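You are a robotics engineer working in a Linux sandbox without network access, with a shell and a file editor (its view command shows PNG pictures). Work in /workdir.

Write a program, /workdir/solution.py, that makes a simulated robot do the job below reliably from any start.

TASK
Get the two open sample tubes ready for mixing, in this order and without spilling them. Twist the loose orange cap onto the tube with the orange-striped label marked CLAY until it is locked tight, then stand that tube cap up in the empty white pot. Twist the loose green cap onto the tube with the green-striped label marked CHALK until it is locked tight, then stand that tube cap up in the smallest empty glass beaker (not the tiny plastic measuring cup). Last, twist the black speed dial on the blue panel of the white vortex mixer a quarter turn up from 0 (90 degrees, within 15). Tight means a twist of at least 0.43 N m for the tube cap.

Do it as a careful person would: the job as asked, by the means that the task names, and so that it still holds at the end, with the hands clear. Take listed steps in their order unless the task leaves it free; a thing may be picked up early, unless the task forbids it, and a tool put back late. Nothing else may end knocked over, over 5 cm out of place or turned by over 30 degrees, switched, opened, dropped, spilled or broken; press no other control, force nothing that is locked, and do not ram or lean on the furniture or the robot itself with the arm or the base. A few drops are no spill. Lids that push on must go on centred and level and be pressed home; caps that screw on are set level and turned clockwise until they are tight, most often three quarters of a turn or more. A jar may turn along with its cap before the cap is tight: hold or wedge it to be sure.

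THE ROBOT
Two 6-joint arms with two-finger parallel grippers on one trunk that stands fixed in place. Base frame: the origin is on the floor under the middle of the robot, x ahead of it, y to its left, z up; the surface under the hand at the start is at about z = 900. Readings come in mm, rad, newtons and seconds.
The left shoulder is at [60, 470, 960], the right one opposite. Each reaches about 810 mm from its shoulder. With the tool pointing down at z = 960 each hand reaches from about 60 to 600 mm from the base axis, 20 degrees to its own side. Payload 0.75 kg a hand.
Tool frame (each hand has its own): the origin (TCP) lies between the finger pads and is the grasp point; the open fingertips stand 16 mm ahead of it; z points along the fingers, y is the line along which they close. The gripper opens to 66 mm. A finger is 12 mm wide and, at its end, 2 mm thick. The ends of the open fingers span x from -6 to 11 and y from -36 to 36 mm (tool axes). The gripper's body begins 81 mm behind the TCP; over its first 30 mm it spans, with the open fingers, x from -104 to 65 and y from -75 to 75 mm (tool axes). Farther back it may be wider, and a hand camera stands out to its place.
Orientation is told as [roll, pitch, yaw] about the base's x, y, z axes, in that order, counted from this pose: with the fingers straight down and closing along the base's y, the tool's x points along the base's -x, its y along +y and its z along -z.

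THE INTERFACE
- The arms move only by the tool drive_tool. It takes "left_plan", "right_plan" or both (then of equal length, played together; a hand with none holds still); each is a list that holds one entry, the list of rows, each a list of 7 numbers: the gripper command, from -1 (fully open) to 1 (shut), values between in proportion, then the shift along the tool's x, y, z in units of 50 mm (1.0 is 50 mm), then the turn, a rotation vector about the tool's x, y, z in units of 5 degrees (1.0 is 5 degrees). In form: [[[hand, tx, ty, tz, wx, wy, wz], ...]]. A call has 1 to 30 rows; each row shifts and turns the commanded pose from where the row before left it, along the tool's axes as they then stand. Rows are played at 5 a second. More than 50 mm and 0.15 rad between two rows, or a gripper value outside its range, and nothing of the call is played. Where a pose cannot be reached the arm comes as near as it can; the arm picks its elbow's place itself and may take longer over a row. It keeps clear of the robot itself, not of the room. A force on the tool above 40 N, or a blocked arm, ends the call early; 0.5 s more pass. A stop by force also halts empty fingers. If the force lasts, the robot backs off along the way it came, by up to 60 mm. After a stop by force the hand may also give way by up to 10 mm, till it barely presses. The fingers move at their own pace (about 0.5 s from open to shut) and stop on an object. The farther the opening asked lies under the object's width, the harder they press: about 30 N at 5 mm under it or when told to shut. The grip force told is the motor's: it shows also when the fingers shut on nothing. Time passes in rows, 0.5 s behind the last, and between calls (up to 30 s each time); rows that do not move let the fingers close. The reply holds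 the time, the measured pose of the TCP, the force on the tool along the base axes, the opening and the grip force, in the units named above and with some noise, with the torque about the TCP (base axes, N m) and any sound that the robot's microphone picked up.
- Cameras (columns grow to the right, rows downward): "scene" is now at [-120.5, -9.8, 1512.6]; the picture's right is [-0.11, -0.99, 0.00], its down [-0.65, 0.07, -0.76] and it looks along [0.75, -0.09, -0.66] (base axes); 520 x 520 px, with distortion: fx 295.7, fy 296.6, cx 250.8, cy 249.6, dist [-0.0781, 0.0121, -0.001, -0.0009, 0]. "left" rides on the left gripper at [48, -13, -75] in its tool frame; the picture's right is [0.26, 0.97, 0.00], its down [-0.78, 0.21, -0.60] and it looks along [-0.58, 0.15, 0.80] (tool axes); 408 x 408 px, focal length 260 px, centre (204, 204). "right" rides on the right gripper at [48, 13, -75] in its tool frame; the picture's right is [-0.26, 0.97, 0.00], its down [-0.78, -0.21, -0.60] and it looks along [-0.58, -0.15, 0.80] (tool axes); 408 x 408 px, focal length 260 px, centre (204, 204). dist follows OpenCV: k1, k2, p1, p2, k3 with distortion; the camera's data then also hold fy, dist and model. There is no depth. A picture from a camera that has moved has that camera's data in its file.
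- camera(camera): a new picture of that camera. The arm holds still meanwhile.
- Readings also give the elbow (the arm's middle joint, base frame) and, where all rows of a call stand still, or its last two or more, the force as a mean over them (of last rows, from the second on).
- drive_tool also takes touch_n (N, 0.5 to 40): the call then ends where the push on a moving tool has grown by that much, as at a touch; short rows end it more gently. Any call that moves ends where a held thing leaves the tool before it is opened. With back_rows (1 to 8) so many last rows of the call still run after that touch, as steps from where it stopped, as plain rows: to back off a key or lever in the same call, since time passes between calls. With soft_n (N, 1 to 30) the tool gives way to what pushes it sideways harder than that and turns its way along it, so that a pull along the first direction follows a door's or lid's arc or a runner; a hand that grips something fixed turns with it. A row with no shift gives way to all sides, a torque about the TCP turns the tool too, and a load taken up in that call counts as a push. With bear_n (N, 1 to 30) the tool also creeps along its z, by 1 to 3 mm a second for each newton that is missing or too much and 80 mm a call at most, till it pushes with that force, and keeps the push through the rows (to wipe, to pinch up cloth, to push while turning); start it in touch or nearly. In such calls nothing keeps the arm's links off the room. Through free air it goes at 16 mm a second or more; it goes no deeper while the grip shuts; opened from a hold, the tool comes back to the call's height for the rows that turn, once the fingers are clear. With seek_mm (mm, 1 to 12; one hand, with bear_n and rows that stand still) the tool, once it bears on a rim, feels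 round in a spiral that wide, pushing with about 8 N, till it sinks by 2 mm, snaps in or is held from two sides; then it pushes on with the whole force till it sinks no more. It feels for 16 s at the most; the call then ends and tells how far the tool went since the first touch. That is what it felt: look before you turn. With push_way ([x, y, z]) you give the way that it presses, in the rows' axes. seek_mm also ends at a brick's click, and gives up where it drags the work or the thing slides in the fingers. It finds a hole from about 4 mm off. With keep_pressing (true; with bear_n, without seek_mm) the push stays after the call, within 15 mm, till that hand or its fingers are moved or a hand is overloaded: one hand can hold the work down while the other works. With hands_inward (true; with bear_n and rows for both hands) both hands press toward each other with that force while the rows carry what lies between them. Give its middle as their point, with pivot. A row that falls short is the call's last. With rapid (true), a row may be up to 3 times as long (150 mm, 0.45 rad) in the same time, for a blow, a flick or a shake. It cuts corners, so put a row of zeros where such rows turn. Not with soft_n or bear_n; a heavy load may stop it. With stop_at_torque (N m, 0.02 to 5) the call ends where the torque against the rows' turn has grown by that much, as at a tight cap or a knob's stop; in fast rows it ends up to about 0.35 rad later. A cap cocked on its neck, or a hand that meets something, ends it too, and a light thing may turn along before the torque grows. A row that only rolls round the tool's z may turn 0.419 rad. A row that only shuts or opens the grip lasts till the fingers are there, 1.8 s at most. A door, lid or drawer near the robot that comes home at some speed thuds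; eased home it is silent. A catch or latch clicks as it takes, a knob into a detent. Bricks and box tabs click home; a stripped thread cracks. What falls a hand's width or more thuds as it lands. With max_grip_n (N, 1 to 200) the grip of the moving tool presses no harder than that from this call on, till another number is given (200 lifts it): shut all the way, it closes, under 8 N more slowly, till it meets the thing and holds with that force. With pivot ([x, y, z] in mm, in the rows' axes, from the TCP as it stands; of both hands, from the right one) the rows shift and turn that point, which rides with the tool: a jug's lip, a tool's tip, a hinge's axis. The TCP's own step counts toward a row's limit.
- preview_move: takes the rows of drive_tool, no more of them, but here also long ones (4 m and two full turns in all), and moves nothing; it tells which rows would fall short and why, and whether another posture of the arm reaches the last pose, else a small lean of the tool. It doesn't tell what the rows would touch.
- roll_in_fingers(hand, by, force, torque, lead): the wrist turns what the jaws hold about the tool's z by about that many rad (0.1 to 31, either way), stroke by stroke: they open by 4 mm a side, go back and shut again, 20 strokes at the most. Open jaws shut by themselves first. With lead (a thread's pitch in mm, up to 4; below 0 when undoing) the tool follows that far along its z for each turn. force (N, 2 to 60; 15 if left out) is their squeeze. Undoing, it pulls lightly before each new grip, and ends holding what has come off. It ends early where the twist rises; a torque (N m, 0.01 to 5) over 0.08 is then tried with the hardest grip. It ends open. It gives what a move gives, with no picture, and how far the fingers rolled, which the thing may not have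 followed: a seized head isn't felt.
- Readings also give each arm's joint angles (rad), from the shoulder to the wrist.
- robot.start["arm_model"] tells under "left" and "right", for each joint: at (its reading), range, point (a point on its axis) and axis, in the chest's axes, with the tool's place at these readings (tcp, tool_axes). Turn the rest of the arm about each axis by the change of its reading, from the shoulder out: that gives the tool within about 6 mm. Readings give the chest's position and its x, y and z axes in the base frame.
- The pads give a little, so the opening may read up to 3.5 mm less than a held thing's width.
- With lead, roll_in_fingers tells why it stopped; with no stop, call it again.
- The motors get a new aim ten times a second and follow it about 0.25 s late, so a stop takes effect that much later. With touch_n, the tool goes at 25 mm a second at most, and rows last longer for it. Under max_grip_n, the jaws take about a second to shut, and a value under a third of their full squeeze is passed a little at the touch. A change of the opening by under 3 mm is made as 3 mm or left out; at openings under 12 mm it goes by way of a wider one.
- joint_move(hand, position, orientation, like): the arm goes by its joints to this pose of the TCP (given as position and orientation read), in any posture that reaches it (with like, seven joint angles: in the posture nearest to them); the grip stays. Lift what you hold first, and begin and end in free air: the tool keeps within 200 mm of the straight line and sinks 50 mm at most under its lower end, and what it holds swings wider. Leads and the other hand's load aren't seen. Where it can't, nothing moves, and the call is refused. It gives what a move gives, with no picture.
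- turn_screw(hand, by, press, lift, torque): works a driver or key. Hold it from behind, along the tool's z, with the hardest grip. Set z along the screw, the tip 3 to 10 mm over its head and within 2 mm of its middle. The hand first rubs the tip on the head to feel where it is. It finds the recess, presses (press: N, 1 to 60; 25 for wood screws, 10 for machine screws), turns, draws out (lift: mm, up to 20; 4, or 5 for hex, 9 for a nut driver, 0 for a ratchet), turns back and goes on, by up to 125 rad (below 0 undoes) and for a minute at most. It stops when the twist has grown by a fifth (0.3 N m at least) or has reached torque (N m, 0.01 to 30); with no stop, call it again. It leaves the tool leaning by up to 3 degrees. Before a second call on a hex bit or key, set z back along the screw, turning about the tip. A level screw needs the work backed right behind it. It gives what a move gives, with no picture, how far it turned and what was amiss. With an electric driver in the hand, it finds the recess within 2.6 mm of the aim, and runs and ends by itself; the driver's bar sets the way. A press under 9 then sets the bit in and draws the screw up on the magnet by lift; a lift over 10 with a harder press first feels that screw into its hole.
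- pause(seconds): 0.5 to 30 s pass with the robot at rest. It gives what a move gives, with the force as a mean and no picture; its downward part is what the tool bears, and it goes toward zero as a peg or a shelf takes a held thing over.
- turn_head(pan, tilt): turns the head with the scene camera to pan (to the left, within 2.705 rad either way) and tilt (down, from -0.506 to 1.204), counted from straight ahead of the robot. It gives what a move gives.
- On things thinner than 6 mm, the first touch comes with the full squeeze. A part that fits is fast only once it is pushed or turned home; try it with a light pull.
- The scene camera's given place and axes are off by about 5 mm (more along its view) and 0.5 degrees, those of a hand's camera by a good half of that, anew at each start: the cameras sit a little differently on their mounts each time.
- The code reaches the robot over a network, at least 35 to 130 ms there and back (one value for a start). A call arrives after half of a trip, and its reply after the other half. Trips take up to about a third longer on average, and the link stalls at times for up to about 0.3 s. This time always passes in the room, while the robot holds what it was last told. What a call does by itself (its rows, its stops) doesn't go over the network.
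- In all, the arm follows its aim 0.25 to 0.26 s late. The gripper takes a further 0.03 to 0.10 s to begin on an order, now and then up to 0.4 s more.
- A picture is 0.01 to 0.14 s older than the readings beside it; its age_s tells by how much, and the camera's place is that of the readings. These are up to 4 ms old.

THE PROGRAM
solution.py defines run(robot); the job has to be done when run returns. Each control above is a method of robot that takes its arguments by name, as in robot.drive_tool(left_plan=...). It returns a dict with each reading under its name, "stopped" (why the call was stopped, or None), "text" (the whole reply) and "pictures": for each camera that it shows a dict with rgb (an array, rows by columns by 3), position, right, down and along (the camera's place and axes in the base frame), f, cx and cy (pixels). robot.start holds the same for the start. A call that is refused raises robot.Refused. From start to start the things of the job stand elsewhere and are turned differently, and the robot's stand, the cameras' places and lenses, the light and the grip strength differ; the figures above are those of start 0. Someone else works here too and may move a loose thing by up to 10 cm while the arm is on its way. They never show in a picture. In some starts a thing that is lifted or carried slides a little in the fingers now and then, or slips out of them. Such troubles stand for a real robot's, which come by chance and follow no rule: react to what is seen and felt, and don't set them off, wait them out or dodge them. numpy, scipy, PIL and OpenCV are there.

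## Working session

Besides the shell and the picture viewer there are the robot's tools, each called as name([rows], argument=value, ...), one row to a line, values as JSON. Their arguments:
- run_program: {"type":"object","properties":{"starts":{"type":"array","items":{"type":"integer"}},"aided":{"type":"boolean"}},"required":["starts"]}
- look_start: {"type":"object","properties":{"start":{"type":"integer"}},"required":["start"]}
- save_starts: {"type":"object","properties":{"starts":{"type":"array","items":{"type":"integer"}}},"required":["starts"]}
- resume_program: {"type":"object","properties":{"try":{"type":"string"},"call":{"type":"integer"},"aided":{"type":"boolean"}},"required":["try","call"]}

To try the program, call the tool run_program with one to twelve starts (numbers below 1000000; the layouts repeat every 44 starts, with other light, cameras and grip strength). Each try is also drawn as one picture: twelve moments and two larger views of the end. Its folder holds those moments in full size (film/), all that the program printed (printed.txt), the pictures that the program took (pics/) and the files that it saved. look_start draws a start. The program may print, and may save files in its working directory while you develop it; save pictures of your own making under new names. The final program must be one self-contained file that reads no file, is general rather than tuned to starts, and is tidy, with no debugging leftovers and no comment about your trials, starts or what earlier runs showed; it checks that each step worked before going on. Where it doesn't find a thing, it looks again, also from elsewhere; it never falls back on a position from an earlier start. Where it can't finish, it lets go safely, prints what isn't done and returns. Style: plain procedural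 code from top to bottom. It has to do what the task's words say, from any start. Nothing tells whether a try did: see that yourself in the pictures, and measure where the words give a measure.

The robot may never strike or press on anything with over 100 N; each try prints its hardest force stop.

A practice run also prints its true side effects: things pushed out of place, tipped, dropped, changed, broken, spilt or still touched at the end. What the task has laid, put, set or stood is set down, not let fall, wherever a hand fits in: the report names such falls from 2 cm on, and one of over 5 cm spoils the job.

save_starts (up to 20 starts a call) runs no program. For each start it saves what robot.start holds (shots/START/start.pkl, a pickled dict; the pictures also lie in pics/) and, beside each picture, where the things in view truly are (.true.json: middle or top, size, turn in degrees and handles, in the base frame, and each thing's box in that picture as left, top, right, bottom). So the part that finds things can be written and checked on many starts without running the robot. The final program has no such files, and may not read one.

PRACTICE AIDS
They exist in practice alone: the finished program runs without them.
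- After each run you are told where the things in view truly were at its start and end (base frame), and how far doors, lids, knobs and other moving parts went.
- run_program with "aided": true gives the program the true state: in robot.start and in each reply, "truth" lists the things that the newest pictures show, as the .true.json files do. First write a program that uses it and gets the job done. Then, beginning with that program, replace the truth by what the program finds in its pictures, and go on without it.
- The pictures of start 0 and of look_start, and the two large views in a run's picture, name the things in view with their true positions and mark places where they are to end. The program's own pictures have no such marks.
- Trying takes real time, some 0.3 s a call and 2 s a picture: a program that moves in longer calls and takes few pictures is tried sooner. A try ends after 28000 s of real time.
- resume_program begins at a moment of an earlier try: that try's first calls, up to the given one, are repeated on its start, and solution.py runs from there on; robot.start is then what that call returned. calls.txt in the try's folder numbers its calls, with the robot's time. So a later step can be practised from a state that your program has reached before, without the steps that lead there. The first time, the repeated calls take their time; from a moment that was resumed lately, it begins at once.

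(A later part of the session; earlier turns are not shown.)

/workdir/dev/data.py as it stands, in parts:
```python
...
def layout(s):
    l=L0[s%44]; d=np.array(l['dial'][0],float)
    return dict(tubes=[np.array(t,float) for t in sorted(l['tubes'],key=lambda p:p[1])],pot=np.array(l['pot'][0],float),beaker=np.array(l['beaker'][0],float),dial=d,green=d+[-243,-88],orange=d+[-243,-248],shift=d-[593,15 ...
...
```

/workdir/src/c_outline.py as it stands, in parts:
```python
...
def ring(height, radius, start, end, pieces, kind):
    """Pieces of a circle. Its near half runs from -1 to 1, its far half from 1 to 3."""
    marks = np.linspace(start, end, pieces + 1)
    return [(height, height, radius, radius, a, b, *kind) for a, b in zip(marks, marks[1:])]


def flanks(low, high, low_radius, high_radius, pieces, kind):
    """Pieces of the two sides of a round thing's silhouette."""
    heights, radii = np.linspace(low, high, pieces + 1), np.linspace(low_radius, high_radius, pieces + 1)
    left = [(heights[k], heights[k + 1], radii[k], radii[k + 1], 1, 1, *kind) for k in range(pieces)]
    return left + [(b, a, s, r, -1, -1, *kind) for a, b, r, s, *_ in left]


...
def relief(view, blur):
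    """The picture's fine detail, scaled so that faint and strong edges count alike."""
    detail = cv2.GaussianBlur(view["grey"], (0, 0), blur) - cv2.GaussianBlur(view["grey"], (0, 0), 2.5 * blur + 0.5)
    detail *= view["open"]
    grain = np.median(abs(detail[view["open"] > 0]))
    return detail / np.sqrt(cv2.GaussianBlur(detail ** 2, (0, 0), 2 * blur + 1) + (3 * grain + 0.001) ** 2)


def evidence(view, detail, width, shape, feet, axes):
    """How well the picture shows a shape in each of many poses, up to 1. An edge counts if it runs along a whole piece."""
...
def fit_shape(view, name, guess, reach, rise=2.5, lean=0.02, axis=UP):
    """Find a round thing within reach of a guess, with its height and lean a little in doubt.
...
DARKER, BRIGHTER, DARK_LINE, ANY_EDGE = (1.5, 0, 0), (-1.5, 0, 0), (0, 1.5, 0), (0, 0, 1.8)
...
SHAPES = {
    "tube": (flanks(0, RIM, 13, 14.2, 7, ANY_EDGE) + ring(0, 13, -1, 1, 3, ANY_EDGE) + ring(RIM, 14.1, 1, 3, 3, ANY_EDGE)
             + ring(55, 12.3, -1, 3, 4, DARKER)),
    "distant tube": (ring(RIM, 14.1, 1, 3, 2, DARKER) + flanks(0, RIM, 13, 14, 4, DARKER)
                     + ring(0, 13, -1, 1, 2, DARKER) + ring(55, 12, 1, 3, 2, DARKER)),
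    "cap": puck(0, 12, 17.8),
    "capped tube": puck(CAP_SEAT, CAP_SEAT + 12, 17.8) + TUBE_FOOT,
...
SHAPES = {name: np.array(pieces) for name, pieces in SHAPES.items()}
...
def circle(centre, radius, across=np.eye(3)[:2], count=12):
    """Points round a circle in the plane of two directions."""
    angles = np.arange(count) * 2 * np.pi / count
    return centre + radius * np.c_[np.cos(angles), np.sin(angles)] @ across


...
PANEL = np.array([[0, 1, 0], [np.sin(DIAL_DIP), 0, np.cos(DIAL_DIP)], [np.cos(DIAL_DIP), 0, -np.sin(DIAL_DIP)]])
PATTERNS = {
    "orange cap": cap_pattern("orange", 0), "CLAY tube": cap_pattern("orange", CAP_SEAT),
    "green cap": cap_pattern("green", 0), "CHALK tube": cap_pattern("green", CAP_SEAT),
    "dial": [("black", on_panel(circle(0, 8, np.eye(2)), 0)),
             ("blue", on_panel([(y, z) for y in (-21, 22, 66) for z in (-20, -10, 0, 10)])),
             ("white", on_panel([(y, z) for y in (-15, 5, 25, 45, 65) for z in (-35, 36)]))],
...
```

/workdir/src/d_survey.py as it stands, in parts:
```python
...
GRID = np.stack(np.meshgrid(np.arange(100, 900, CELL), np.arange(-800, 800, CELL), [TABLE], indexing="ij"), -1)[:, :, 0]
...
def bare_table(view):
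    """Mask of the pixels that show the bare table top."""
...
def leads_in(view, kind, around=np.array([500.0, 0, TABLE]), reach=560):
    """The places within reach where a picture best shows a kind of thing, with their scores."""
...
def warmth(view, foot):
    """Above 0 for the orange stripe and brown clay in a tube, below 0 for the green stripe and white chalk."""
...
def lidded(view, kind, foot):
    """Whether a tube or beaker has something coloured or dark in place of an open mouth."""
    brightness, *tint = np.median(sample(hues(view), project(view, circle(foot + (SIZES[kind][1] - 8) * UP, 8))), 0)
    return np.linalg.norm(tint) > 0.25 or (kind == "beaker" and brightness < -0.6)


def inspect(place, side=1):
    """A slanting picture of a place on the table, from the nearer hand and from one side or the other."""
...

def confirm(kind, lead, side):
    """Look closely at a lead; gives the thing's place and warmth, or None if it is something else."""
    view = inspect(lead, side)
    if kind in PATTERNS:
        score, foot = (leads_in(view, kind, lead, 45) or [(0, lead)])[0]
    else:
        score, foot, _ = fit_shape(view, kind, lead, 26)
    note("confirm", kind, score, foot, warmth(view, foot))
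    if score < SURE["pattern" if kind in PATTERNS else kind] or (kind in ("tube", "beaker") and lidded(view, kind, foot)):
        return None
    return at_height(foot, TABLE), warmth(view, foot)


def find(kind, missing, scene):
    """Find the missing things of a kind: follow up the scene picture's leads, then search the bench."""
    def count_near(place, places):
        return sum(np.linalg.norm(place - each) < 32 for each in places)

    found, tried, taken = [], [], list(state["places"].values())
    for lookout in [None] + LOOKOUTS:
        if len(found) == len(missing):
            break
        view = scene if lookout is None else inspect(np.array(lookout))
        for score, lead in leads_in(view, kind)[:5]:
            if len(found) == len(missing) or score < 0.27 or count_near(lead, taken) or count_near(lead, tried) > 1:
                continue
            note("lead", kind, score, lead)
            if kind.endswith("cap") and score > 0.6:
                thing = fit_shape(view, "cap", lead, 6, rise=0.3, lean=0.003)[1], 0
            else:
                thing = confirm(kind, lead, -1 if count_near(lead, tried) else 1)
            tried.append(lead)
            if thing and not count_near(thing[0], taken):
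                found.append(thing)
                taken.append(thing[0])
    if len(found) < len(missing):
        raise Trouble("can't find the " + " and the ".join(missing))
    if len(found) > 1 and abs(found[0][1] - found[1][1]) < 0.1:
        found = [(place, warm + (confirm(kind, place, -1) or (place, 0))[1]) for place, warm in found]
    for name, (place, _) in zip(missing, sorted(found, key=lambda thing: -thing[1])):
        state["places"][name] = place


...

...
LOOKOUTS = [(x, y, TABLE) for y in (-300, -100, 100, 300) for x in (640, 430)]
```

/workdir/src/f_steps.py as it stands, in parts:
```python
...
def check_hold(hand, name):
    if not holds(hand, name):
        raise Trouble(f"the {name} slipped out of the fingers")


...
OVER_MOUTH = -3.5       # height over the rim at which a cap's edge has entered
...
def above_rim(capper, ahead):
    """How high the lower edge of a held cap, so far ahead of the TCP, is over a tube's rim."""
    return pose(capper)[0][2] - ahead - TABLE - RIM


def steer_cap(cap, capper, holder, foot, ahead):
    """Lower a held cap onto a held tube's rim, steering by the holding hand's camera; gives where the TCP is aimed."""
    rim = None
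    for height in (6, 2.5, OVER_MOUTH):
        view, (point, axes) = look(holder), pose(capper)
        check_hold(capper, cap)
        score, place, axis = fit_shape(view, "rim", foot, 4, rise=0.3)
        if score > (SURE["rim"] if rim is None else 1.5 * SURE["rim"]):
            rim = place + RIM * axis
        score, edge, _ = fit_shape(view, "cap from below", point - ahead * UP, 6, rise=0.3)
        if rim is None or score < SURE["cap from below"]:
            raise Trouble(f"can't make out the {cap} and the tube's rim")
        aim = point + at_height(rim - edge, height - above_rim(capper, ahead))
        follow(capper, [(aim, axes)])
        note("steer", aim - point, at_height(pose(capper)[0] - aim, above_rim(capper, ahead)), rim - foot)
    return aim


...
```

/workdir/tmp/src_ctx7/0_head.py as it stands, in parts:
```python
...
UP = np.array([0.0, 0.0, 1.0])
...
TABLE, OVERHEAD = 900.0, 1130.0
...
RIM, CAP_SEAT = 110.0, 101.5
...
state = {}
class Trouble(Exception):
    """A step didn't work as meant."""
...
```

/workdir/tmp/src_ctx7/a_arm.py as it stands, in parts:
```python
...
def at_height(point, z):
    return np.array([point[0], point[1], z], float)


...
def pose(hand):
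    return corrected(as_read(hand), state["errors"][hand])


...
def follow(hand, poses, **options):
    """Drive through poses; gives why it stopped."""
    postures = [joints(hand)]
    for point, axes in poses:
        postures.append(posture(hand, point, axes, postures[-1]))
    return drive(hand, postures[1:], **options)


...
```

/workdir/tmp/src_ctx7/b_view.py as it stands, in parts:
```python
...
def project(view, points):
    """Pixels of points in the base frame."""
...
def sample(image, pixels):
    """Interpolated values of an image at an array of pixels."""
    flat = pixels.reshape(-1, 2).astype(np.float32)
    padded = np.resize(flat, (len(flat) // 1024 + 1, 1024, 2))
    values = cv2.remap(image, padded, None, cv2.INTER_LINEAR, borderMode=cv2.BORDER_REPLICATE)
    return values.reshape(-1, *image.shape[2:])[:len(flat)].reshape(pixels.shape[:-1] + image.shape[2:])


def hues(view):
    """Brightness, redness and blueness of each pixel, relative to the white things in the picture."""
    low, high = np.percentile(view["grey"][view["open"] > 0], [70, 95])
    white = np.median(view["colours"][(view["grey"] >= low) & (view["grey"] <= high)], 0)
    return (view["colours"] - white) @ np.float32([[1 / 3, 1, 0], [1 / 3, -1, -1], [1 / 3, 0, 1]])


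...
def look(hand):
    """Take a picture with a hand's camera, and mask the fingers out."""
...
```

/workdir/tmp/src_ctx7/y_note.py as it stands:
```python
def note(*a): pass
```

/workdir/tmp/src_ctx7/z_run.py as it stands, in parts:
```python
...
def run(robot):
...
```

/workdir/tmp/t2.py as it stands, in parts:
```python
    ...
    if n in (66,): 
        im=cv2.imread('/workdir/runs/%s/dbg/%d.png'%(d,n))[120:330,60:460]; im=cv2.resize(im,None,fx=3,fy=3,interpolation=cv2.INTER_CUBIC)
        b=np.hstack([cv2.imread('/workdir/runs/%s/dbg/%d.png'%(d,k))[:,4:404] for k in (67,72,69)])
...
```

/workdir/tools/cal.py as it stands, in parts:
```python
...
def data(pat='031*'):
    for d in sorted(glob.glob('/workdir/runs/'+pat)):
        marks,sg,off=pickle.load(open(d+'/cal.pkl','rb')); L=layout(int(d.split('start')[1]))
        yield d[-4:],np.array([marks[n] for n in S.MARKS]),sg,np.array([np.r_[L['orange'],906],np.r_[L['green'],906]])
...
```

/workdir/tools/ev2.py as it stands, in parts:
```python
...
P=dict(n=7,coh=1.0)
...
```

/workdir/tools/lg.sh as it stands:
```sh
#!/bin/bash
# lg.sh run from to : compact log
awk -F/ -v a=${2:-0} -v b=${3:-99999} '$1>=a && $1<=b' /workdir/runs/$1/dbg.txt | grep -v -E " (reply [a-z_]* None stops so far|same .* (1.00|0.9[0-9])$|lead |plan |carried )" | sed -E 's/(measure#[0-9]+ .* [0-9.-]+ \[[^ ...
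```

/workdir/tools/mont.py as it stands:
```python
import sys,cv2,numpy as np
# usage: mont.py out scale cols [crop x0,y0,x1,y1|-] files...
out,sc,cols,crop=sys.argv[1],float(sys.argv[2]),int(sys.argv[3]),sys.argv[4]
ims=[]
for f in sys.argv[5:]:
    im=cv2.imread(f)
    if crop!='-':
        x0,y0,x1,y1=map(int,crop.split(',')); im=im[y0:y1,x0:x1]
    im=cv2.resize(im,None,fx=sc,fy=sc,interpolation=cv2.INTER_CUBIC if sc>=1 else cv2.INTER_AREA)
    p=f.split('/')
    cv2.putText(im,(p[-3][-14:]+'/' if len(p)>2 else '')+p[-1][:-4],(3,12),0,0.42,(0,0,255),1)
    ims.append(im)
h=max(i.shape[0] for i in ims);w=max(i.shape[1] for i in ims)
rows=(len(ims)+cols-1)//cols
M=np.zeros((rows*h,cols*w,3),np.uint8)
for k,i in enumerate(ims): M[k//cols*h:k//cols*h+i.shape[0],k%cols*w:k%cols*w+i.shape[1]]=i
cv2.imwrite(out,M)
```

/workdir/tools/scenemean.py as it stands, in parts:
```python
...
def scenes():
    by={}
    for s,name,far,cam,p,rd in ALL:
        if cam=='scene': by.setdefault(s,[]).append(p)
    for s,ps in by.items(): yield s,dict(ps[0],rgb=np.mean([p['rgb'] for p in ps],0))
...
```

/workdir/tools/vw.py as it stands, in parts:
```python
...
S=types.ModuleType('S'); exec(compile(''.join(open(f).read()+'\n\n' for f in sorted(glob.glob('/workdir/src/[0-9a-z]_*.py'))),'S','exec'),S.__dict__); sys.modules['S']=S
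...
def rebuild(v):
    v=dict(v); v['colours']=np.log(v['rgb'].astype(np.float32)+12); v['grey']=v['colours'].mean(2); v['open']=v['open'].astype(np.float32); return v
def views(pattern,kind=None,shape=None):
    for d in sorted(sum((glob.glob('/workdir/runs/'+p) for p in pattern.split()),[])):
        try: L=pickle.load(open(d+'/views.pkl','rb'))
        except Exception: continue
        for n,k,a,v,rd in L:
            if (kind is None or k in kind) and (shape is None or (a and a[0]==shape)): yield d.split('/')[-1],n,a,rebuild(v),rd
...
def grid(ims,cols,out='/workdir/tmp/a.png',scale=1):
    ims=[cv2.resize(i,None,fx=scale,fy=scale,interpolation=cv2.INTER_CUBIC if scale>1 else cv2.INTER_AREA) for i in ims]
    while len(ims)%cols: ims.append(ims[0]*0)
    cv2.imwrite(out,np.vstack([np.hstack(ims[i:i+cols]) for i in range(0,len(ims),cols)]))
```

View /workdir/tmp/a.png

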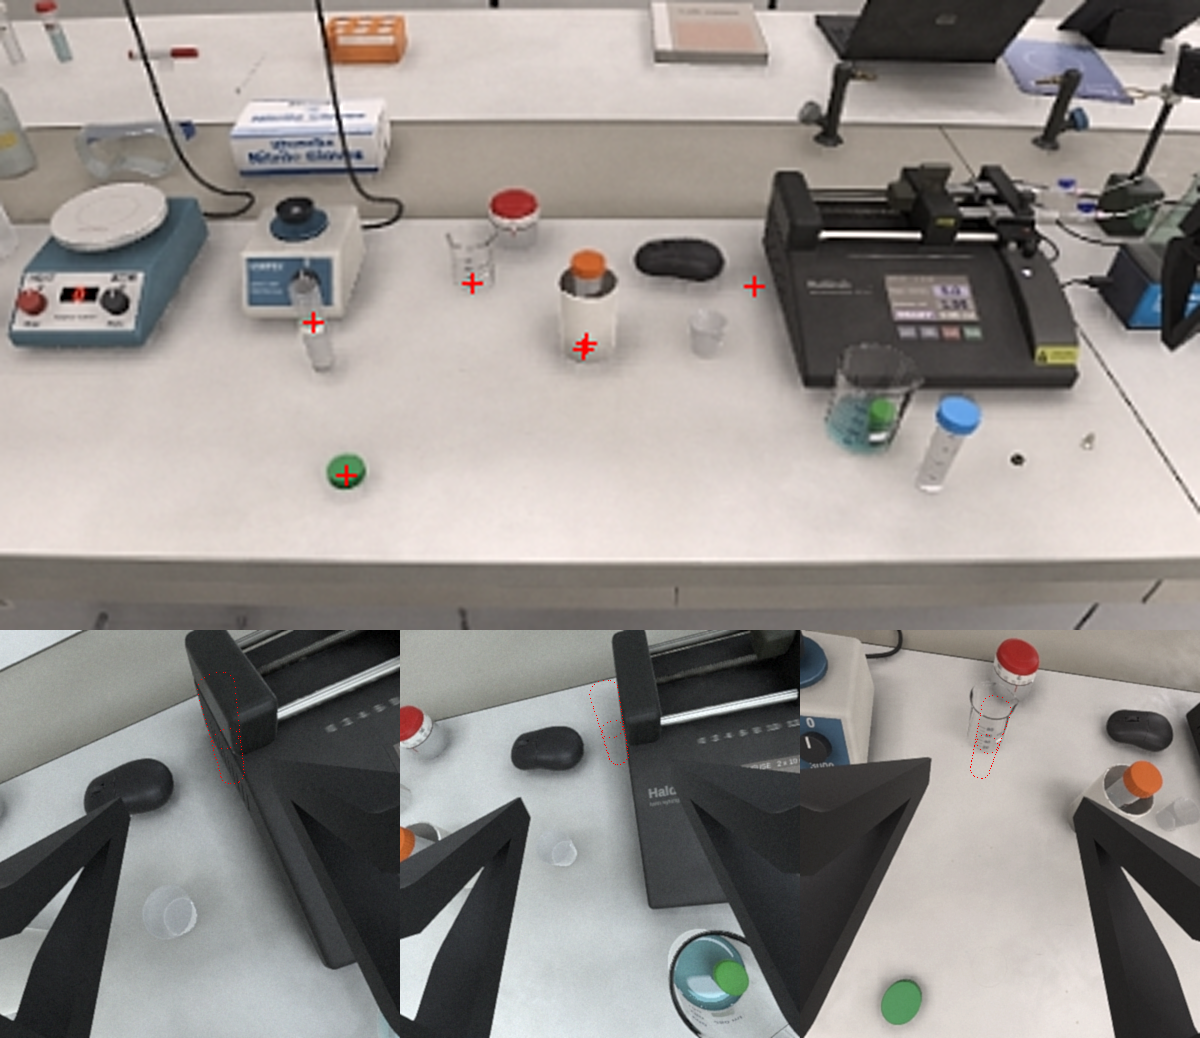

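```bash
cd /workdir; cat dev/data.py; cat > tmp/t3.py <<'E'
import sys,re,glob; sys.path.insert(0,'/workdir/tools')
from vw import *
import data,collections
T=collections.defaultdict(list);F=collections.defaultdict(list)
for f in sorted(glob.glob('/workdir/runs/03[3-9]_*/dbg.txt')+glob.glob('/workdir/runs/04*/dbg.txt')):
    st=int(f.split('start')[1].split('/')[0]); L=data.layout(st)
    for l in open(f):
        if ' survey#' in l and 'CLAY' in l: break
        m=re.search(r'confirm (\w+) ([0-9.-]+) \[([^]]*)\] ([0-9.-]+)',l)
        if m:
            k,s,p=m[1],float(m[2]),np.array(eval(m[3]))
            tp=np.array(L['tubes'] if k=='tube' else [L[k]])
            (T if np.linalg.norm(tp[:,:2]-p[:2],axis=1).min()<24 else F)[k].append((s,st))
for k in T: print(k,len(T[k]),sorted(T[k])[:14],'\n  F',len(F[k]),sorted(F[k])[::-1][:10])
E
OMP_NUM_THREADS=1 python3 tmp/t3.py
```

```text
import pickle,json,numpy as np,sys
sys.path.insert(0,'/workdir/dev')
L0=pickle.load(open('/workdir/dev/layouts0.pkl','rb'))
def layout(s):
    l=L0[s%44]; d=np.array(l['dial'][0],float)
    return dict(tubes=[np.array(t,float) for t in sorted(l['tubes'],key=lambda p:p[1])],pot=np.array(l['pot'][0],float),beaker=np.array(l['beaker'][0],float),dial=d,green=d+[-243,-88],orange=d+[-243,-248],shift=d-[593,158])
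def shot(s,cam='scene'):
    st=pickle.load(open(f'/workdir/shots/{s}/start.pkl','rb'))
    return st['pictures'][cam],json.load(open(f'/workdir/shots/{s}/pics/000_{cam}.true.json'))['things']
pot 60 [(0.67, 2275), (0.69, 8810), (0.71, 2231), (0.71, 4417), (0.72, 4437), (0.73, 2254), (0.73, 8836), (0.74, 4411), (0.74, 4412), (0.74, 4421), (0.75, 4427), (0.75, 8823), (0.76, 1004), (0.76, 2283)] 
  F 0 []
dial 60 [(0.88, 4402), (0.89, 4443), (0.89, 8805), (0.89, 8810), (0.9, 2254), (0.9, 2275), (0.9, 4400), (0.9, 4411), (0.9, 4415), (0.9, 4421), (0.9, 4428), (0.9, 4430), (0.9, 4439), (0.9, 8806)] 
  F 0 []
tube 120 [(0.31, 2283), (0.36, 2231), (0.37, 2283), (0.38, 2232), (0.38, 4439), (0.39, 4439), (0.4, 2283), (0.4, 4440), (0.43, 2275), (0.43, 4415), (0.43, 4443), (0.44, 2235), (0.44, 2239), (0.44, 2239)] 
  F 23 [(0.47, 4408), (0.45, 4411), (0.43, 1004), (0.41, 4408), (0.36, 8823), (0.36, 8823), (0.34, 4408), (0.32, 8823), (0.32, 4408), (0.3, 8823)]
beaker 60 [(0.29, 1004), (0.35, 1003), (0.36, 4430), (0.36, 8805), (0.36, 8806), (0.37, 1002), (0.37, 4414), (0.38, 4413), (0.4, 4420), (0.41, 2241), (0.41, 4403), (0.42, 1001), (0.42, 4409), (0.42, 4440)] 
  F 10 [(0.56, 4415), (0.56, 4415), (0.56, 2215), (0.34, 1004), (0.28, 2215), (0.17, 4415), (0.17, 1004), (0.16, 1004), (0.14, 2215), (0.11, 1004)]
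```

```bash
cd /workdir; cat > tmp/t4.py <<'E'
import sys,re,glob,pickle; sys.path.insert(0,'/workdir/tools')
from vw import *
import data
out=[]
for d in sorted(glob.glob('/workdir/runs/03[3-9]_*')+glob.glob('/workdir/runs/04*')):
    try: Vs=pickle.load(open(d+'/views.pkl','rb'))
    except Exception: continue
    st=int(d.split('start')[1]); L=data.layout(st); lines=open(d+'/dbg.txt').read().split('\n')
    for i,l in enumerate(lines):
        if ' survey#' in l and 'CLAY' in l and st!=8823: break
        m=re.search(r'confirm (tube|beaker) ([0-9.-]+) \[([^]]*)\] ([0-9.-]+)',l)
        if m:
            n=int(re.search(r'#(\d+)',lines[i-1])[1]); V=[x for x in Vs if x[0]==n][0]
            k,p=m[1],np.array(eval(m[3])); tp=np.array(L['tubes'] if k=='tube' else [L[k]])
            out.append((d.split('/')[-1],n,k,np.linalg.norm(tp[:,:2]-p[:2],axis=1).min()<24,V[2],V[3]))
pickle.dump(out,open('/workdir/tmp/conf.pkl','wb'))
def crop(d,n,k,t,a,v):
    v=rebuild(v); c=S.project(v,a[2]+50*S.UP).astype(int); im=np.pad(cv2.imread('/workdir/runs/%s/dbg/%d.png'%(d,n)),((100,100),(100,100),(0,0)))
    c=np.clip(c,0,407); im=im[c[1]+10:c[1]+190,c[0]+20:c[0]+180].copy(); cv2.putText(im,'%s %.2f %s'%(d[-4:],a[1],'L' if S.lidded(v,k,a[2]) else ''),(3,12),0,.45,(0,0,255),1); return im
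F=sorted([o for o in out if not o[3] and o[2]=='tube'],key=lambda o:-o[4][1])[:10]
T=sorted([o for o in out if o[3] and o[2]=='tube'],key=lambda o:o[4][1])[:10]
B=sorted([o for o in out if not o[3] and o[2]=='beaker'],key=lambda o:-o[4][1])[:5]+sorted([o for o in out if o[3] and o[2]=='beaker'],key=lambda o:o[4][1])[:5]
grid([crop(*o) for o in F+T+B],10)
E
OMP_NUM_THREADS=1 python3 tmp/t4.py
```

```text
(no output)
```

View /workdir/tmp/a.png

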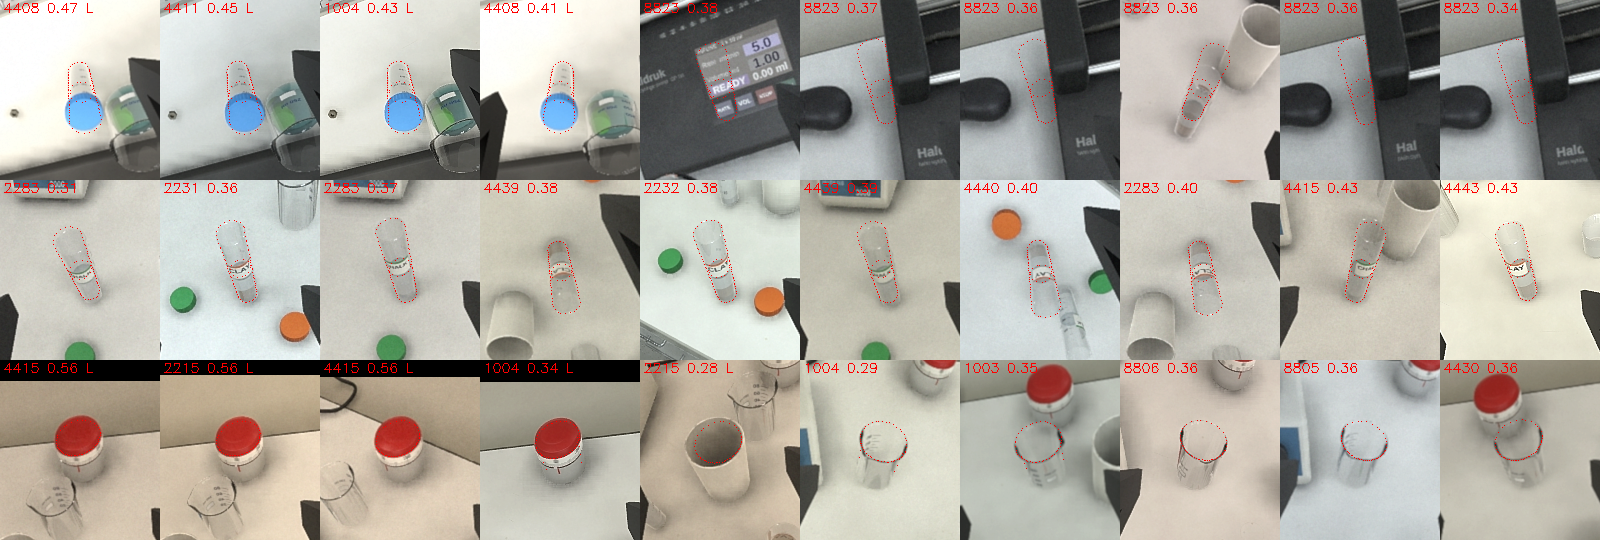

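```bash
cd /workdir; cat > tmp/t5.py <<'E'
import sys,re,glob,pickle; sys.path.insert(0,'/workdir/tools')
from vw import *
import data
# scene views, first survey of each run + shots
sc=[]
for d in sorted(glob.glob('/workdir/runs/03[3-9]_*')+glob.glob('/workdir/runs/04*')):
    try: Vs=pickle.load(open(d+'/views.pkl','rb'))
    except Exception: continue
    V=[x for x in Vs if x[1]=='survey']
    st=int(d.split('start')[1])
    if V and V[0][0]<5 and st not in [s for s,_ in sc]: sc.append((st,V[0][3]))
pickle.dump(sc,open('/workdir/tmp/scenes.pkl','wb')); print(len(sc),len({s%44 for s,_ in sc}))
E
python3 tmp/t5.py
cat > tmp/t6.py <<'E'
import sys,re,glob,pickle; sys.path.insert(0,'/workdir/tools')
from vw import *
import data
from multiprocessing import Pool
sc=pickle.load(open('/workdir/tmp/scenes.pkl','rb'))
r,fl,D,A,B=S.ring,S.flanks,S.DARKER,S.ANY_EDGE,S.BRIGHTER
VAR={'now':S.SHAPES['distant tube'],
 'low':np.array(fl(0,55,13,13.5,2,D)+r(0,13,-1,1,2,D)+r(55,12,1,3,2,D)),
 'any':np.array(r(110,14.1,1,3,2,A)+fl(55,110,13.5,14,2,A)+fl(0,55,13,13.5,2,D)+r(0,13,-1,1,2,D)+r(55,12,1,3,2,D)),
 'low2':np.array(fl(0,50,13,13.5,3,D)+r(0,13,-1,1,2,D)),
}
def job(x):
    st,v=x; v=rebuild(v); L=data.layout(st); bare=S.bare_table(v)
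    S.state['edge']=S.GRID[np.argmax(S.sample(bare,S.project(v,S.GRID[:,100:220])).mean(1)>0.5),0,0]
    res={}
    for k,sh in VAR.items():
        S.SHAPES['distant tube']=sh; ld=S.leads_in(v,'tube'); rr=[]
        for t in L['tubes']:
            m=[(i,round(float(s),2)) for i,(s,p) in enumerate(ld) if np.linalg.norm(p[:2]-t[:2])<26]
            rr.append(m[0] if m else (9,0))
        res[k]=rr
    return st,res
with Pool(2) as p: R=p.map(job,sc)
for k in VAR:
    print(k,np.bincount([a for _,x in R for a,_ in x[k]]),[(st%44,x[k]) for st,x in R if max(a for a,_ in x[k])>2])
E
time OMP_NUM_THREADS=1 OPENBLAS_NUM_THREADS=1 python3 tmp/t6.py
```

```text
66 44
now [66 59  4  1  0  0  0  0  0  2] [(39, [(3, 0.32), (0, 0.66)]), (8, [(0, 0.55), (9, 0)]), (23, [(0, 0.76), (9, 0)])]
low [45 31 17 14 10 10  1  1  0  3] [(33, [(0, 0.74), (6, 0.41)]), (35, [(0, 0.66), (5, 0.41)]), (36, [(1, 0.63), (3, 0.56)]), (13, [(2, 0.51), (5, 0.41)]), (15, [(0, 0.71), (5, 0.45)]), (39, [(3, 0.59), (0, 0.61)]), (32, [(1, 0.68), (3, 0.57)]), (35, [(1, 0.72), (5, 0.48)]), (41, [(0, 0.66), (3, 0.57)]), (10, [(0, 0.67), (3, 0.51)]), (31, [(3, 0.52), (5, 0.52)]), (13, [(1, 0.6), (4, 0.52)]), (15, [(0, 0.67), (5, 0.38)]), (27, [(1, 0.64), (4, 0.48)]), (28, [(0, 0.64), (3, 0.54)]), (30, [(1, 0.65), (9, 0)]), (40, [(4, 0.51), (3, 0.55)]), (41, [(0, 0.59), (4, 0.5)]), (8, [(1, 0.67), (3, 0.57)]), (11, [(3, 0.53), (1, 0.54)]), (14, [(1, 0.65), (9, 0)]), (16, [(0, 0.62), (7, 0.4)]), (20, [(0, 0.7), (5, 0.46)]), (24, [(0, 0.63), (3, 0.46)]), (1, [(5, 0.51), (1, 0.61)]), (3, [(5, 0.45), (1, 0.61)]), (12, [(0, 0.75), (3, 0.49)]), (33, [(0, 0.72), (4, 0.48)]), (34, [(3, 0.56), (0, 0.7)]), (6, [(3, 0.53), (4, 0.48)]), (10, [(0, 0.72), (9, 0)]), (23, [(0, 0.76), (4, 0.42)]), (31, [(4, 0.49), (5, 0.44)]), (32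, [(1, 0.63), (4, 0.52)]), (42, [(0, 0.67), (4, 0.49)])]
any [66 61  5] []
low2 [14 22 32 35 14  9  2  0  0  4] [(33, [(2, 0.79), (9, 0)]), (34, [(4, 0.65), (1, 0.81)]), (35, [(0, 0.78), (3, 0.59)]), (36, [(3, 0.65), (2, 0.68)]), (1, [(3, 0.7), (5, 0.58)]), (7, [(0, 0.73), (3, 0.56)]), (13, [(2, 0.65), (4, 0.54)]), (25, [(3, 0.69), (2, 0.74)]), (29, [(2, 0.68), (3, 0.65)]), (10, [(1, 0.81), (4, 0.6)]), (15, [(2, 0.78), (3, 0.66)]), (5, [(4, 0.67), (2, 0.75)]), (32, [(2, 0.69), (4, 0.6)]), (37, [(3, 0.78), (4, 0.71)]), (41, [(2, 0.72), (3, 0.71)]), (10, [(2, 0.67), (3, 0.56)]), (31, [(1, 0.68), (5, 0.55)]), (13, [(1, 0.77), (3, 0.65)]), (15, [(2, 0.75), (3, 0.66)]), (26, [(3, 0.67), (5, 0.6)]), (27, [(1, 0.8), (3, 0.67)]), (28, [(1, 0.7), (3, 0.54)]), (30, [(5, 0.46), (3, 0.58)]), (37, [(2, 0.81), (4, 0.67)]), (40, [(3, 0.58), (0, 0.7)]), (41, [(3, 0.62), (2, 0.66)]), (43, [(0, 0.78), (3, 0.62)]), (4, [(0, 0.79), (3, 0.76)]), (9, [(1, 0.8), (6, 0.5)]), (11, [(2, 0.62), (3, 0.61)]), (14, [(1, 0.72), (3, 0.63)]), (16, [(2, 0.72), (9, 0)]), (17, [(3, 0.71), (2, 0.81)]), (20, [(2, 0.74), (6, 0.45)]), (21, [(3, 0.72), (2, 0.78)]), (24, [(4, 0.67), (3, 0.68)]), (0, [(0, 0.78), (5, 0.56)]), (1, [(4, 0.61), (5, 0.6)]), (2, [(0, 0.84), (3, 0.66)]), (3, [(5, 0.5), (2, 0.76)]), (12, [(0, 0.81), (4, 0.56)]), (25, [(2, 0.69), (4, 0.58)]), (33, [(2, 0.78), (9, 0)]), (34, [(5, 0.49), (3, 0.69)]), (5, [(4, 0.76), (3, 0.78)]), (6, [(2, 0.65), (3, 0.62)]), (10, [(1, 0.8), (5, 0.56)]), (23, [(0, 0.83), (3, 0.75)]), (25, [(3, 0.68), (1, 0.76)]), (29, [(3, 0.72), (2, 0.76)]), (31, [(3, 0.61), (4, 0.53)]), (32, [(2, 0.66), (9, 0)]), (36, [(3, 0.72), (2, 0.78)]), (38, [(3, 0.65), (1, 0.68)]), (42, [(1, 0.74), (4, 0.59)])]
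real	5m8.141s
user	8m51.753s
sys	0m4.180s
```

```bash
cd /workdir; python3 - <<'E'
p='src/c_outline.py'; s=open(p).read()
old=s[s.index('    "distant tube": ('):s.index('    "cap": puck')]
s=s.replace(old,'''    "distant tube": (ring(RIM, 14.1, 1, 3, 2, ANY_EDGE) + flanks(55, RIM, 13.5, 14, 2, ANY_EDGE) + ring(55, 12, 1, 3, 2, DARKER)
                     + flanks(0, 55, 13, 13.5, 2, DARKER) + ring(0, 13, -1, 1, 2, DARKER)),
''')
open(p,'w').write(s)
E
cat > tmp/t7.py <<'E'
import sys,re,glob,pickle; sys.path.insert(0,'/workdir/tools')
from vw import *
out=pickle.load(open('/workdir/tmp/conf.pkl','rb'))
sh=S.SHAPES['tube']; Lf=sh[sh[:,4]==1][:7]; Rf=sh[(sh[:,4]==-1)&(sh[:,5]==-1)]
rows=[]
for d,n,k,t,a,v in out:
    if k!='tube': continue
    v=rebuild(v); f,ax=a[2],a[3]; det=S.relief(v,0.7)
    l,r=(S.evidence(v,det,1.2,x,f[None],ax[None])[0] for x in (Lf,Rf))
    h=S.hues(v)[...,0]; ringv=S.sample(h,S.project(v,S.circle(f,22,count=24))); op=S.sample(v['open'],S.project(v,S.circle(f,22,count=24)))
    rows.append((t,S.lidded(v,k,f),a[1],min(l,r),max(l,r),np.percentile(ringv,15),S.warmth(v,f),d[-4:],n))
T=np.array([r[2:7] for r in rows if r[0]]); np.set_printoptions(precision=2)
print('true low',[np.sort(T[:,i])[:6] for i in range(4)],np.sort(abs(T[:,4]))[:12])
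for r in sorted([r for r in rows if not r[0] and not r[1]],key=lambda r:-r[2])[:22]: print(np.array(r[2:7]),r[7:])
E
OMP_NUM_THREADS=1 python3 tmp/t7.py
```

```text
true low [array([0.31, 0.36, 0.37, 0.38, 0.38, 0.39]), array([0.35, 0.37, 0.39, 0.4 , 0.41, 0.42]), array([0.44, 0.49, 0.51, 0.52, 0.53, 0.54]), array([-0.37, -0.35, -0.35, -0.34, -0.34, -0.34])] [0.03 0.03 0.04 0.04 0.04 0.04 0.04 0.04 0.05 0.05 0.05 0.05]
[ 0.38  0.26  0.75 -1.03  0.05] ('8823', 81)
[ 0.37  0.12  0.96 -1.19  0.01] ('8823', 94)
[ 0.36  0.12  0.97 -1.17 -0.  ] ('8823', 87)
[ 0.36  0.53  0.54 -0.29  0.07] ('8823', 38)
[ 0.36  0.03  0.96 -1.23 -0.  ] ('8823', 43)
[ 0.34  0.05  0.95 -1.21 -0.  ] ('8823', 72)
[ 0.34  0.18  0.85 -1.18  0.01] ('4408', 42)
[ 0.33  0.04  0.94 -1.17 -0.01] ('8823', 79)
[ 0.32  0.19  0.73 -0.32  0.02] ('4408', 44)
[ 0.29  0.16  0.67 -0.74 -0.  ] ('4408', 43)
[ 0.29  0.06  0.7  -0.57 -0.03] ('8823', 80)
[ 0.28  0.23  0.71 -1.05 -0.  ] ('4408', 46)
[ 0.27  0.07  0.67 -0.18  0.  ] ('8823', 85)
[ 0.27  0.22  0.64 -0.73 -0.09] ('8823', 70)
[ 0.27  0.2   0.66 -0.49 -0.08] ('4439', 38)
[ 0.26  0.11  0.74 -0.27 -0.  ] ('4408', 45)
[ 0.26  0.24  0.33 -0.21 -0.07] ('4439', 39)
[ 0.25  0.17  0.51 -0.21  0.02] ('8823', 39)
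[ 0.24  0.25  0.35 -0.69 -0.1 ] ('4408', 48)
[ 0.24  0.19  0.61 -0.76 -0.15] ('8823', 77)
[ 0.24  0.15  0.76 -0.22  0.01] ('4408', 49)
[ 0.24  0.16  0.54 -0.27 -0.09] ('8823', 91)
```

```bash
cd /workdir; cat > tmp/t8.py <<'E'
import sys; sys.path.insert(0,'/workdir/dev')
import data,numpy as np,itertools,collections
M=collections.defaultdict(list)
for s in range(44):
    L=data.layout(s); P={'t1':L['tubes'][0],'t2':L['tubes'][1],**{k:L[k] for k in ('pot','beaker','dial','green','orange')}}
    for a,b in itertools.combinations(P,2): M[a[:1] if a in('t1','t2') else a,b[:1] if b in('t1','t2') else b].append(np.linalg.norm(P[a][:2]-P[b][:2]))
for k in M: print(k,np.round(np.sort(M[k])[:3]))
E
python3 tmp/t8.py; for k in "tube" "capped tube" "cap" "pot" "beaker" "dial" "rim" "cap from below"; do echo -n "$k: "; cat runs/04[124]_*/dbg.txt | grep -A1 -E "measure#[0-9]+ $k  " | awk -v k="$k" 'BEGIN{RS="\n"} /measure#/ && index($0,k"  "){ if(p!="")print p; s=$0; sub(/.*measure#[0-9]+ [a-z ]*  /,"",s); split(s,a," "); p=a[1]; next} /confirm/{p=""} END{print p}' | sort -n | head -14 | tr '\n' ' '; echo; done
```

```text
('t', 't') [68. 77. 81.]
('t', 'pot') [81. 85. 95.]
('t', 'beaker') [108. 119. 127.]
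('t', 'dial') [ 85.  92. 115.]
('t', 'green') [57. 59. 61.]
('t', 'orange') [58. 60. 62.]
('pot', 'beaker') [ 92.  95. 101.]
('pot', 'dial') [187. 202. 204.]
('pot', 'green') [188. 201. 210.]
('pot', 'orange') [172. 173. 177.]
('beaker', 'dial') [93. 93. 98.]
('beaker', 'green') [183. 195. 198.]
('beaker', 'orange') [168. 175. 176.]
('dial', 'green') [258. 258. 258.]
('dial', 'orange') [347. 347. 347.]
('green', 'orange') [160. 160. 160.]
tube: 0.18 0.20 0.21 0.22 0.23 0.36 0.37 0.38 0.40 0.40 0.41 0.41 0.41 0.41 
capped tube: 0.43 0.52 0.54 0.54 0.56 0.57 0.57 0.58 0.61 0.63 0.63 0.64 0.64 0.65 
cap: 0.28 0.32 0.34 0.43 0.43 0.45 0.50 0.51 0.51 0.54 0.54 0.54 0.55 0.57 
pot: 0.63 0.67 0.67 0.68 0.72 0.73 0.74 0.74 0.75 0.75 0.75 0.76 0.76 0.76 
beaker: 0.40 0.40 0.41 0.44 0.44 0.44 0.44 0.46 0.47 0.47 0.47 0.48 0.48 0.48 
dial: 0.52 0.53 0.57 0.57 0.58 0.60 0.61 0.62 0.62 0.62 0.63 0.63 0.64 0.64 
rim: 0.49 0.49 0.49 0.50 0.50 0.50 0.51 0.52 0.52 0.52 0.52 0.52 0.52 0.52 
cap from below: 0.25 0.35 0.37 0.42 0.46 0.47 0.48 0.49 0.49 0.49 0.49 0.50 0.51 0.51 
```

```bash
cd /workdir; cat > tmp/t9.py <<'E'
import sys; sys.path.insert(0,'/workdir/tools')
from vw import *
from multiprocessing import Pool
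import collections
def job(run):
    rng=np.random.default_rng(0); o=[]; seen=False
    L=pickle.load(open(run+'/views.pkl','rb')); ns=0
    for n,k,a,v,rd in L:
        if k=='survey': ns+=1
        if k!='measure' or ns<2 or a[0] not in ('tube','capped tube','cap','pot','beaker','dial'): continue
        if '8823' in run and a[0]=='tube': continue
        v=rebuild(v); ang=rng.uniform(0,6.28); q=rng.uniform(45,90); g=a[4]+[q*np.cos(ang),q*np.sin(ang),0]
        if a[0]=='dial': s,f,_=S.fit_shape(v,'dial',g,18,axis=-S.PANEL[2])
        else: s,f,_=S.fit_shape(v,a[0],g,18,rise=1.2)
        o.append((a[0],a[1],s,run[-4:],n))
    return o
with Pool(2) as p: R=sum(p.map(job,sorted(glob.glob('/workdir/runs/04[24]_*'))),[])
for k in ('tube','capped tube','cap','pot','beaker','dial'):
    r=[x for x in R if x[0]==k]; print(k,S.SURE[k],len(r),'true',[(round(float(x[1]),2),x[3],x[4]) for x in sorted(r,key=lambda x:x[1])[:4]],'false',np.round(np.sort([x[2] for x in r])[::-1][:10],2).tolist())
E
time OMP_NUM_THREADS=1 OPENBLAS_NUM_THREADS=1 python3 tmp/t9.py; grep -E "cap from below  0\.[23]" runs/04[124]_*/dbg.txt | cut -c1-140
```

```text
tube 0.34 158 true [(0.41, '8831', 45), (0.41, '8832', 66), (0.41, '8831', 46), (0.42, '4420', 64)] false [0.36, 0.34, 0.3, 0.26, 0.23, 0.22, 0.21, 0.21, 0.21, 0.2]
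capped tube 0.26 96 true [(0.52, '4409', 79), (0.54, '8831', 78), (0.54, '4411', 80), (0.57, '4417', 76)] false [0.2, 0.16, 0.15, 0.15, 0.15, 0.14, 0.14, 0.14, 0.14, 0.14]
cap 0.55 102 true [(0.77, '4424', 45), (0.78, '8806', 66), (0.82, '4404', 42), (0.84, '4416', 45)] false [0.2, 0.18, 0.15, 0.14, 0.13, 0.13, 0.12, 0.12, 0.12, 0.11]
pot 0.5 48 true [(0.63, '8831', 56), (0.67, '4416', 57), (0.67, '8831', 55), (0.73, '4411', 58)] false [0.22, 0.21, 0.18, 0.17, 0.17, 0.16, 0.16, 0.16, 0.15, 0.14]
beaker 0.34 46 true [(0.4, '8825', 78), (0.4, '4404', 75), (0.41, '8829', 81), (0.44, '8810', 87)] false [0.19, 0.16, 0.11, 0.11, 0.11, 0.1, 0.1, 0.1, 0.09, 0.09]
dial 0.45 69 true [(0.57, '4414', 83), (0.58, '4411', 84), (0.62, '8810', 92), (0.62, '8832', 82)] false [0.21, 0.18, 0.17, 0.17, 0.17, 0.16, 0.16, 0.16, 0.15, 0.15]
runs/042_start4417/dbg.txt:101/220 measure#50 cap from below  0.25 [370.1,-225.4,1010.5] [-0.006,0.02,1.] [370.5,-224.8,1010.5]
runs/042_start4424/dbg.txt:242/419 measure#74 cap from below  0.35 [449.,175.1,1008.7] [0.007,-0.018,1.] [445.7,173.6,1008.7]
runs/044_start8810/dbg.txt:274/452 measure#83 cap from below  0.37 [450.,-150.4,1010.] [0.009,0.004,1.] [451.6,-148.8,1010.]
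real	3m57.761s
user	6m47.172s
sys	0m29.346s
```

```bash
cd /workdir; python3 tools/mont.py tmp/a.png 1 4 - runs/042_start4417/dbg/48.png runs/042_start4417/dbg/50.png runs/042_start4424/dbg/74.png runs/044_start8810/dbg/83.png; W=140 tools/lg.sh 042_start4417 95 108
```

```text
97/216 measure#45 rim  0.54 [367.9,-225.1,900.] [0.003,0.013]
97/216 measure#46 cap from below  0.53 [366.5,-223.1,1021.7] [0.005,-0.006]
98/218 steer [1.8,-0.6,-5.7] [-0.5,0.4,7.3] [-1.2,-0.1,109.9]
99/218 measure#47 rim  0.55 [369.6,-225.1,899.9] [-0.014,0.012]
99/218 measure#48 cap from below  0.54 [367.8,-222.7,1017.3] [0.008,-0.006]
100/220 steer [0.2,-1.,-4.8] [0.676,-0.735,0.519] [-1.3,-0.1,109.9]
101/220 measure#49 rim  0.52 [368.2,-224.5,900.] [-0.001,0.003]
101/220 measure#50 cap from below  0.25 [370.1,-225.4,1010.5] [-0.006,0.02]
102/222 steer [-2.1,1.2,-4.] [1.5,-0.7,-0.4] [-1.4,-0.6,110.]
103/223 slide [0.655,0.079,-0.926]
104/224 slide [1.2,0.4,-3.3]
105/224 slide [1.6,0.6,-3.7]
106/224 reply drive_tool stopped in row 26 (right hand): the torque grew by the amount asked; the commanded pose is torque stop 26
106/233 run torque stop 26
```

View /workdir/tmp/a.png

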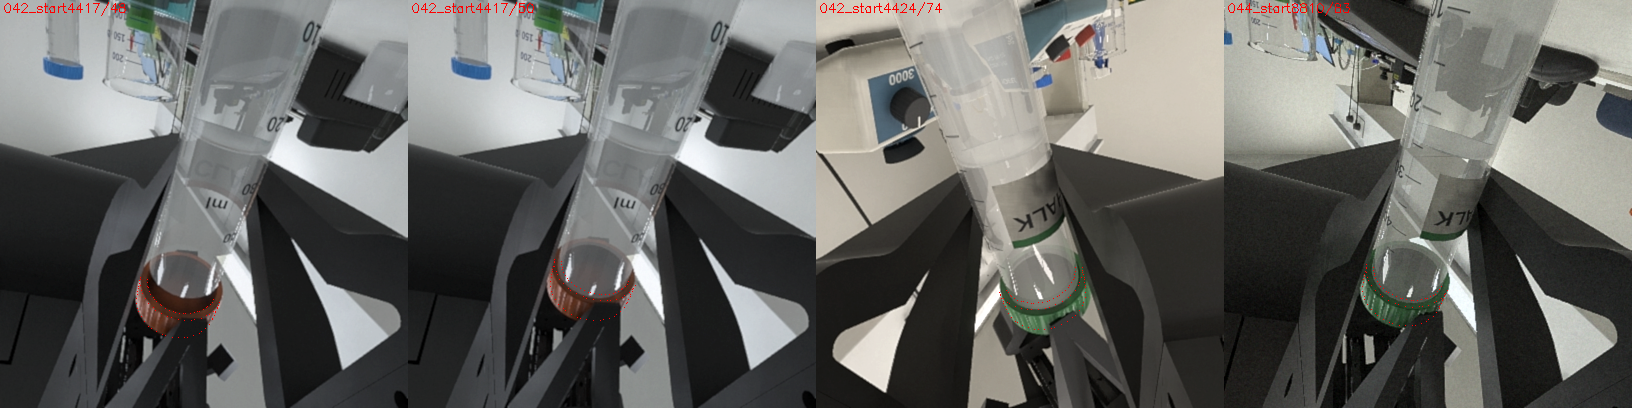

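```bash
cd /workdir; python3 - <<'E'
p='src/f_steps.py'; s=open(p).read()
old=s[s.index('    rim = None\n'):s.index('        follow(capper, [(aim, axes)])')]
s=s.replace(old,'''    rim = offset = None
    for height in (6, 2.5, OVER_MOUTH):
        view, (point, axes) = look(holder), pose(capper)
        check_hold(capper, cap)
        # The two hide each other as they meet, so only a clear sighting replaces an earlier one.
        score, place, axis = fit_shape(view, "rim", foot, 4, rise=0.3)
        if score > SURE["rim"] * (1 if rim is None else 1.5):
            rim = place + RIM * axis
        score, edge, _ = fit_shape(view, "cap from below", point - ahead * UP, 6, rise=0.3)
        if score > SURE["cap from below"] * (1 if offset is None else 1.5):
            offset = point - edge
        if rim is None or offset is None:
            raise Trouble(f"can't make out the {cap} and the tube's rim")
        aim = at_height(rim + offset, point[2] + height - above_rim(capper, ahead))
''')
open(p,'w').write(s)
p='src/d_survey.py'; s=open(p).read()
old=s[s.index('def confirm('):s.index('def find(')]
s=s.replace(old,'''def one_sided(view, foot, axis):
    """Whether what looks like a tube is only the straight edge of something else."""
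    sides = np.split(np.array(flanks(0, RIM, 13, 14.2, 7, ANY_EDGE)), 2)
    return min(evidence(view, relief(view, 0.7), 1.2, side, foot[None], axis[None])[0] for side in sides) < 0.3


def confirm(kind, lead, side):
    """Look closely at a lead; gives the thing's place and warmth, or None if it is something else."""
    view = inspect(lead, side)
    if kind in PATTERNS:
        score, foot = (leads_in(view, kind, lead, 45) or [(0, lead)])[0]
        seen = score > SURE["pattern"]
    else:
        score, foot, axis = fit_shape(view, kind, lead, 26)
        seen = score > SURE[kind] and not lidded(view, kind, foot) and not (kind == "tube" and one_sided(view, foot, axis))
    note("confirm", kind, score, foot, warmth(view, foot), seen)
    return (at_height(foot, TABLE), warmth(view, foot)) if seen else None


''')
s=s.replace('''    """Whether a tube or beaker has something coloured or dark in place of an open mouth."""''','''    """Whether a vessel has a coloured lid, or a beaker a dark one, in place of an open mouth."""''')
s=s.replace('''    def count_near(place, places):
        return sum(np.linalg.norm(place - each) < 32 for each in places)''','''    def count_near(place, places, within=32):
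        return sum(np.linalg.norm(place - each) < within for each in places)''')
s=s.replace("if thing and not count_near(thing[0], taken):","if thing and not count_near(thing[0], taken, 45):")
s=s.replace('''SURE = {"tube": 0.34, "rim": 0.2, "cap from below": 0.25, "capped tube": 0.26, "cap": 0.55, "pot": 0.5, "rim of pot": 0.17,
        "beaker": 0.34, "rim of beaker": 0.13, "dial": 0.45, "pattern": 0.4}''','''SURE = {"tube": 0.31, "rim": 0.2, "cap from below": 0.25, "capped tube": 0.3, "cap": 0.55, "pot": 0.42, "rim of pot": 0.17,
        "beaker": 0.27, "rim of beaker": 0.13, "dial": 0.38, "pattern": 0.4}''')
open(p,'w').write(s)
E
grep -n "SURE = " -A1 src/d_survey.py; cat > tmp/t10.py <<'E'
import sys,re,glob,pickle; sys.path.insert(0,'/workdir/tools')
from vw import *
r=[]
for d,n,a,v,rd in views('04[124]*',('measure',),'pot'):
    h=np.median(S.sample(S.hues(v),S.project(v,S.circle(a[2]+82*S.UP,8))),0); r.append(np.linalg.norm(h[1:]))
print(len(r),np.round(np.sort(r)[::-1][:8],2).tolist())
E
OMP_NUM_THREADS=1 python3 tmp/t10.py
```

```text
172:SURE = {"tube": 0.31, "rim": 0.2, "cap from below": 0.25, "capped tube": 0.3, "cap": 0.55, "pot": 0.42, "rim of pot": 0.17,
173-        "beaker": 0.27, "rim of beaker": 0.13, "dial": 0.38, "pattern": 0.4}
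110 [0.07000000029802322, 0.05999999865889549, 0.05000000074505806, 0.05000000074505806, 0.05000000074505806, 0.05000000074505806, 0.05000000074505806, 0.05000000074505806]
```

```bash
cd /workdir; for d in runs/03[3-9]_* runs/04*; do n=$(grep -c " calibration " $d/dbg.txt 2>/dev/null); [ "$n" != 1 ] && echo $d $n; done; cat > tmp/t11.py <<'E'
import sys,re,glob; sys.path.insert(0,'/workdir/dev')
import data,numpy as np
for f in sorted(glob.glob('/workdir/runs/03[3-9]_*/dbg.txt')+glob.glob('/workdir/runs/04*/dbg.txt')):
    st=int(f.split('start')[1].split('/')[0]); L=data.layout(st)
    for l in open(f):
        if ' survey#' in l and 'CLAY' in l:
            P={m[0].strip():np.array(eval(m[1])) for m in re.findall(r'([A-Za-z ]{3,5})(\[[^]]*\])',l)}
            T={'orang':L['orange'],'green':L['green'],'pot':L['pot'],'beake':L['beaker'],'CLAY':L['tubes'][0],'CHALK':L['tubes'][1]}
            D={k:P[k]-T[k][:2] for k in T if k in P}; m=np.median(list(D.values()),0)
            bad={k:np.round(d-m).tolist() for k,d in D.items() if np.linalg.norm(d-m)>9}
            if bad: print(f.split('/')[-2],bad)
            break
E
python3 tmp/t11.py; grep -h " carried " runs/04[124]*/dbg.txt | awk '{print $3,$4,int($5)}' | sort | uniq -c
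```

```text
runs/037_start2239 0
runs/038_start2239 0
runs/040_start2232 0
runs/043_start4433 2
033_start1004 {'beake': [142.0, -124.0], 'CLAY': [86.0, 480.0], 'CHALK': [-86.0, -480.0]}
044_start8823 {'CHALK': [158.0, -504.0]}
     20 CHALK tube 25
     34 CHALK tube 26
      4 CHALK tube 32
     91 CHALK tube 33
     18 CHALK tube 34
      2 CLAY tube 24
     17 CLAY tube 25
     31 CLAY tube 26
      8 CLAY tube 32
     96 CLAY tube 33
      9 CLAY tube 34
      2 green cap 33
     43 green cap 34
      1 orange cap 33
     39 orange cap 34
```

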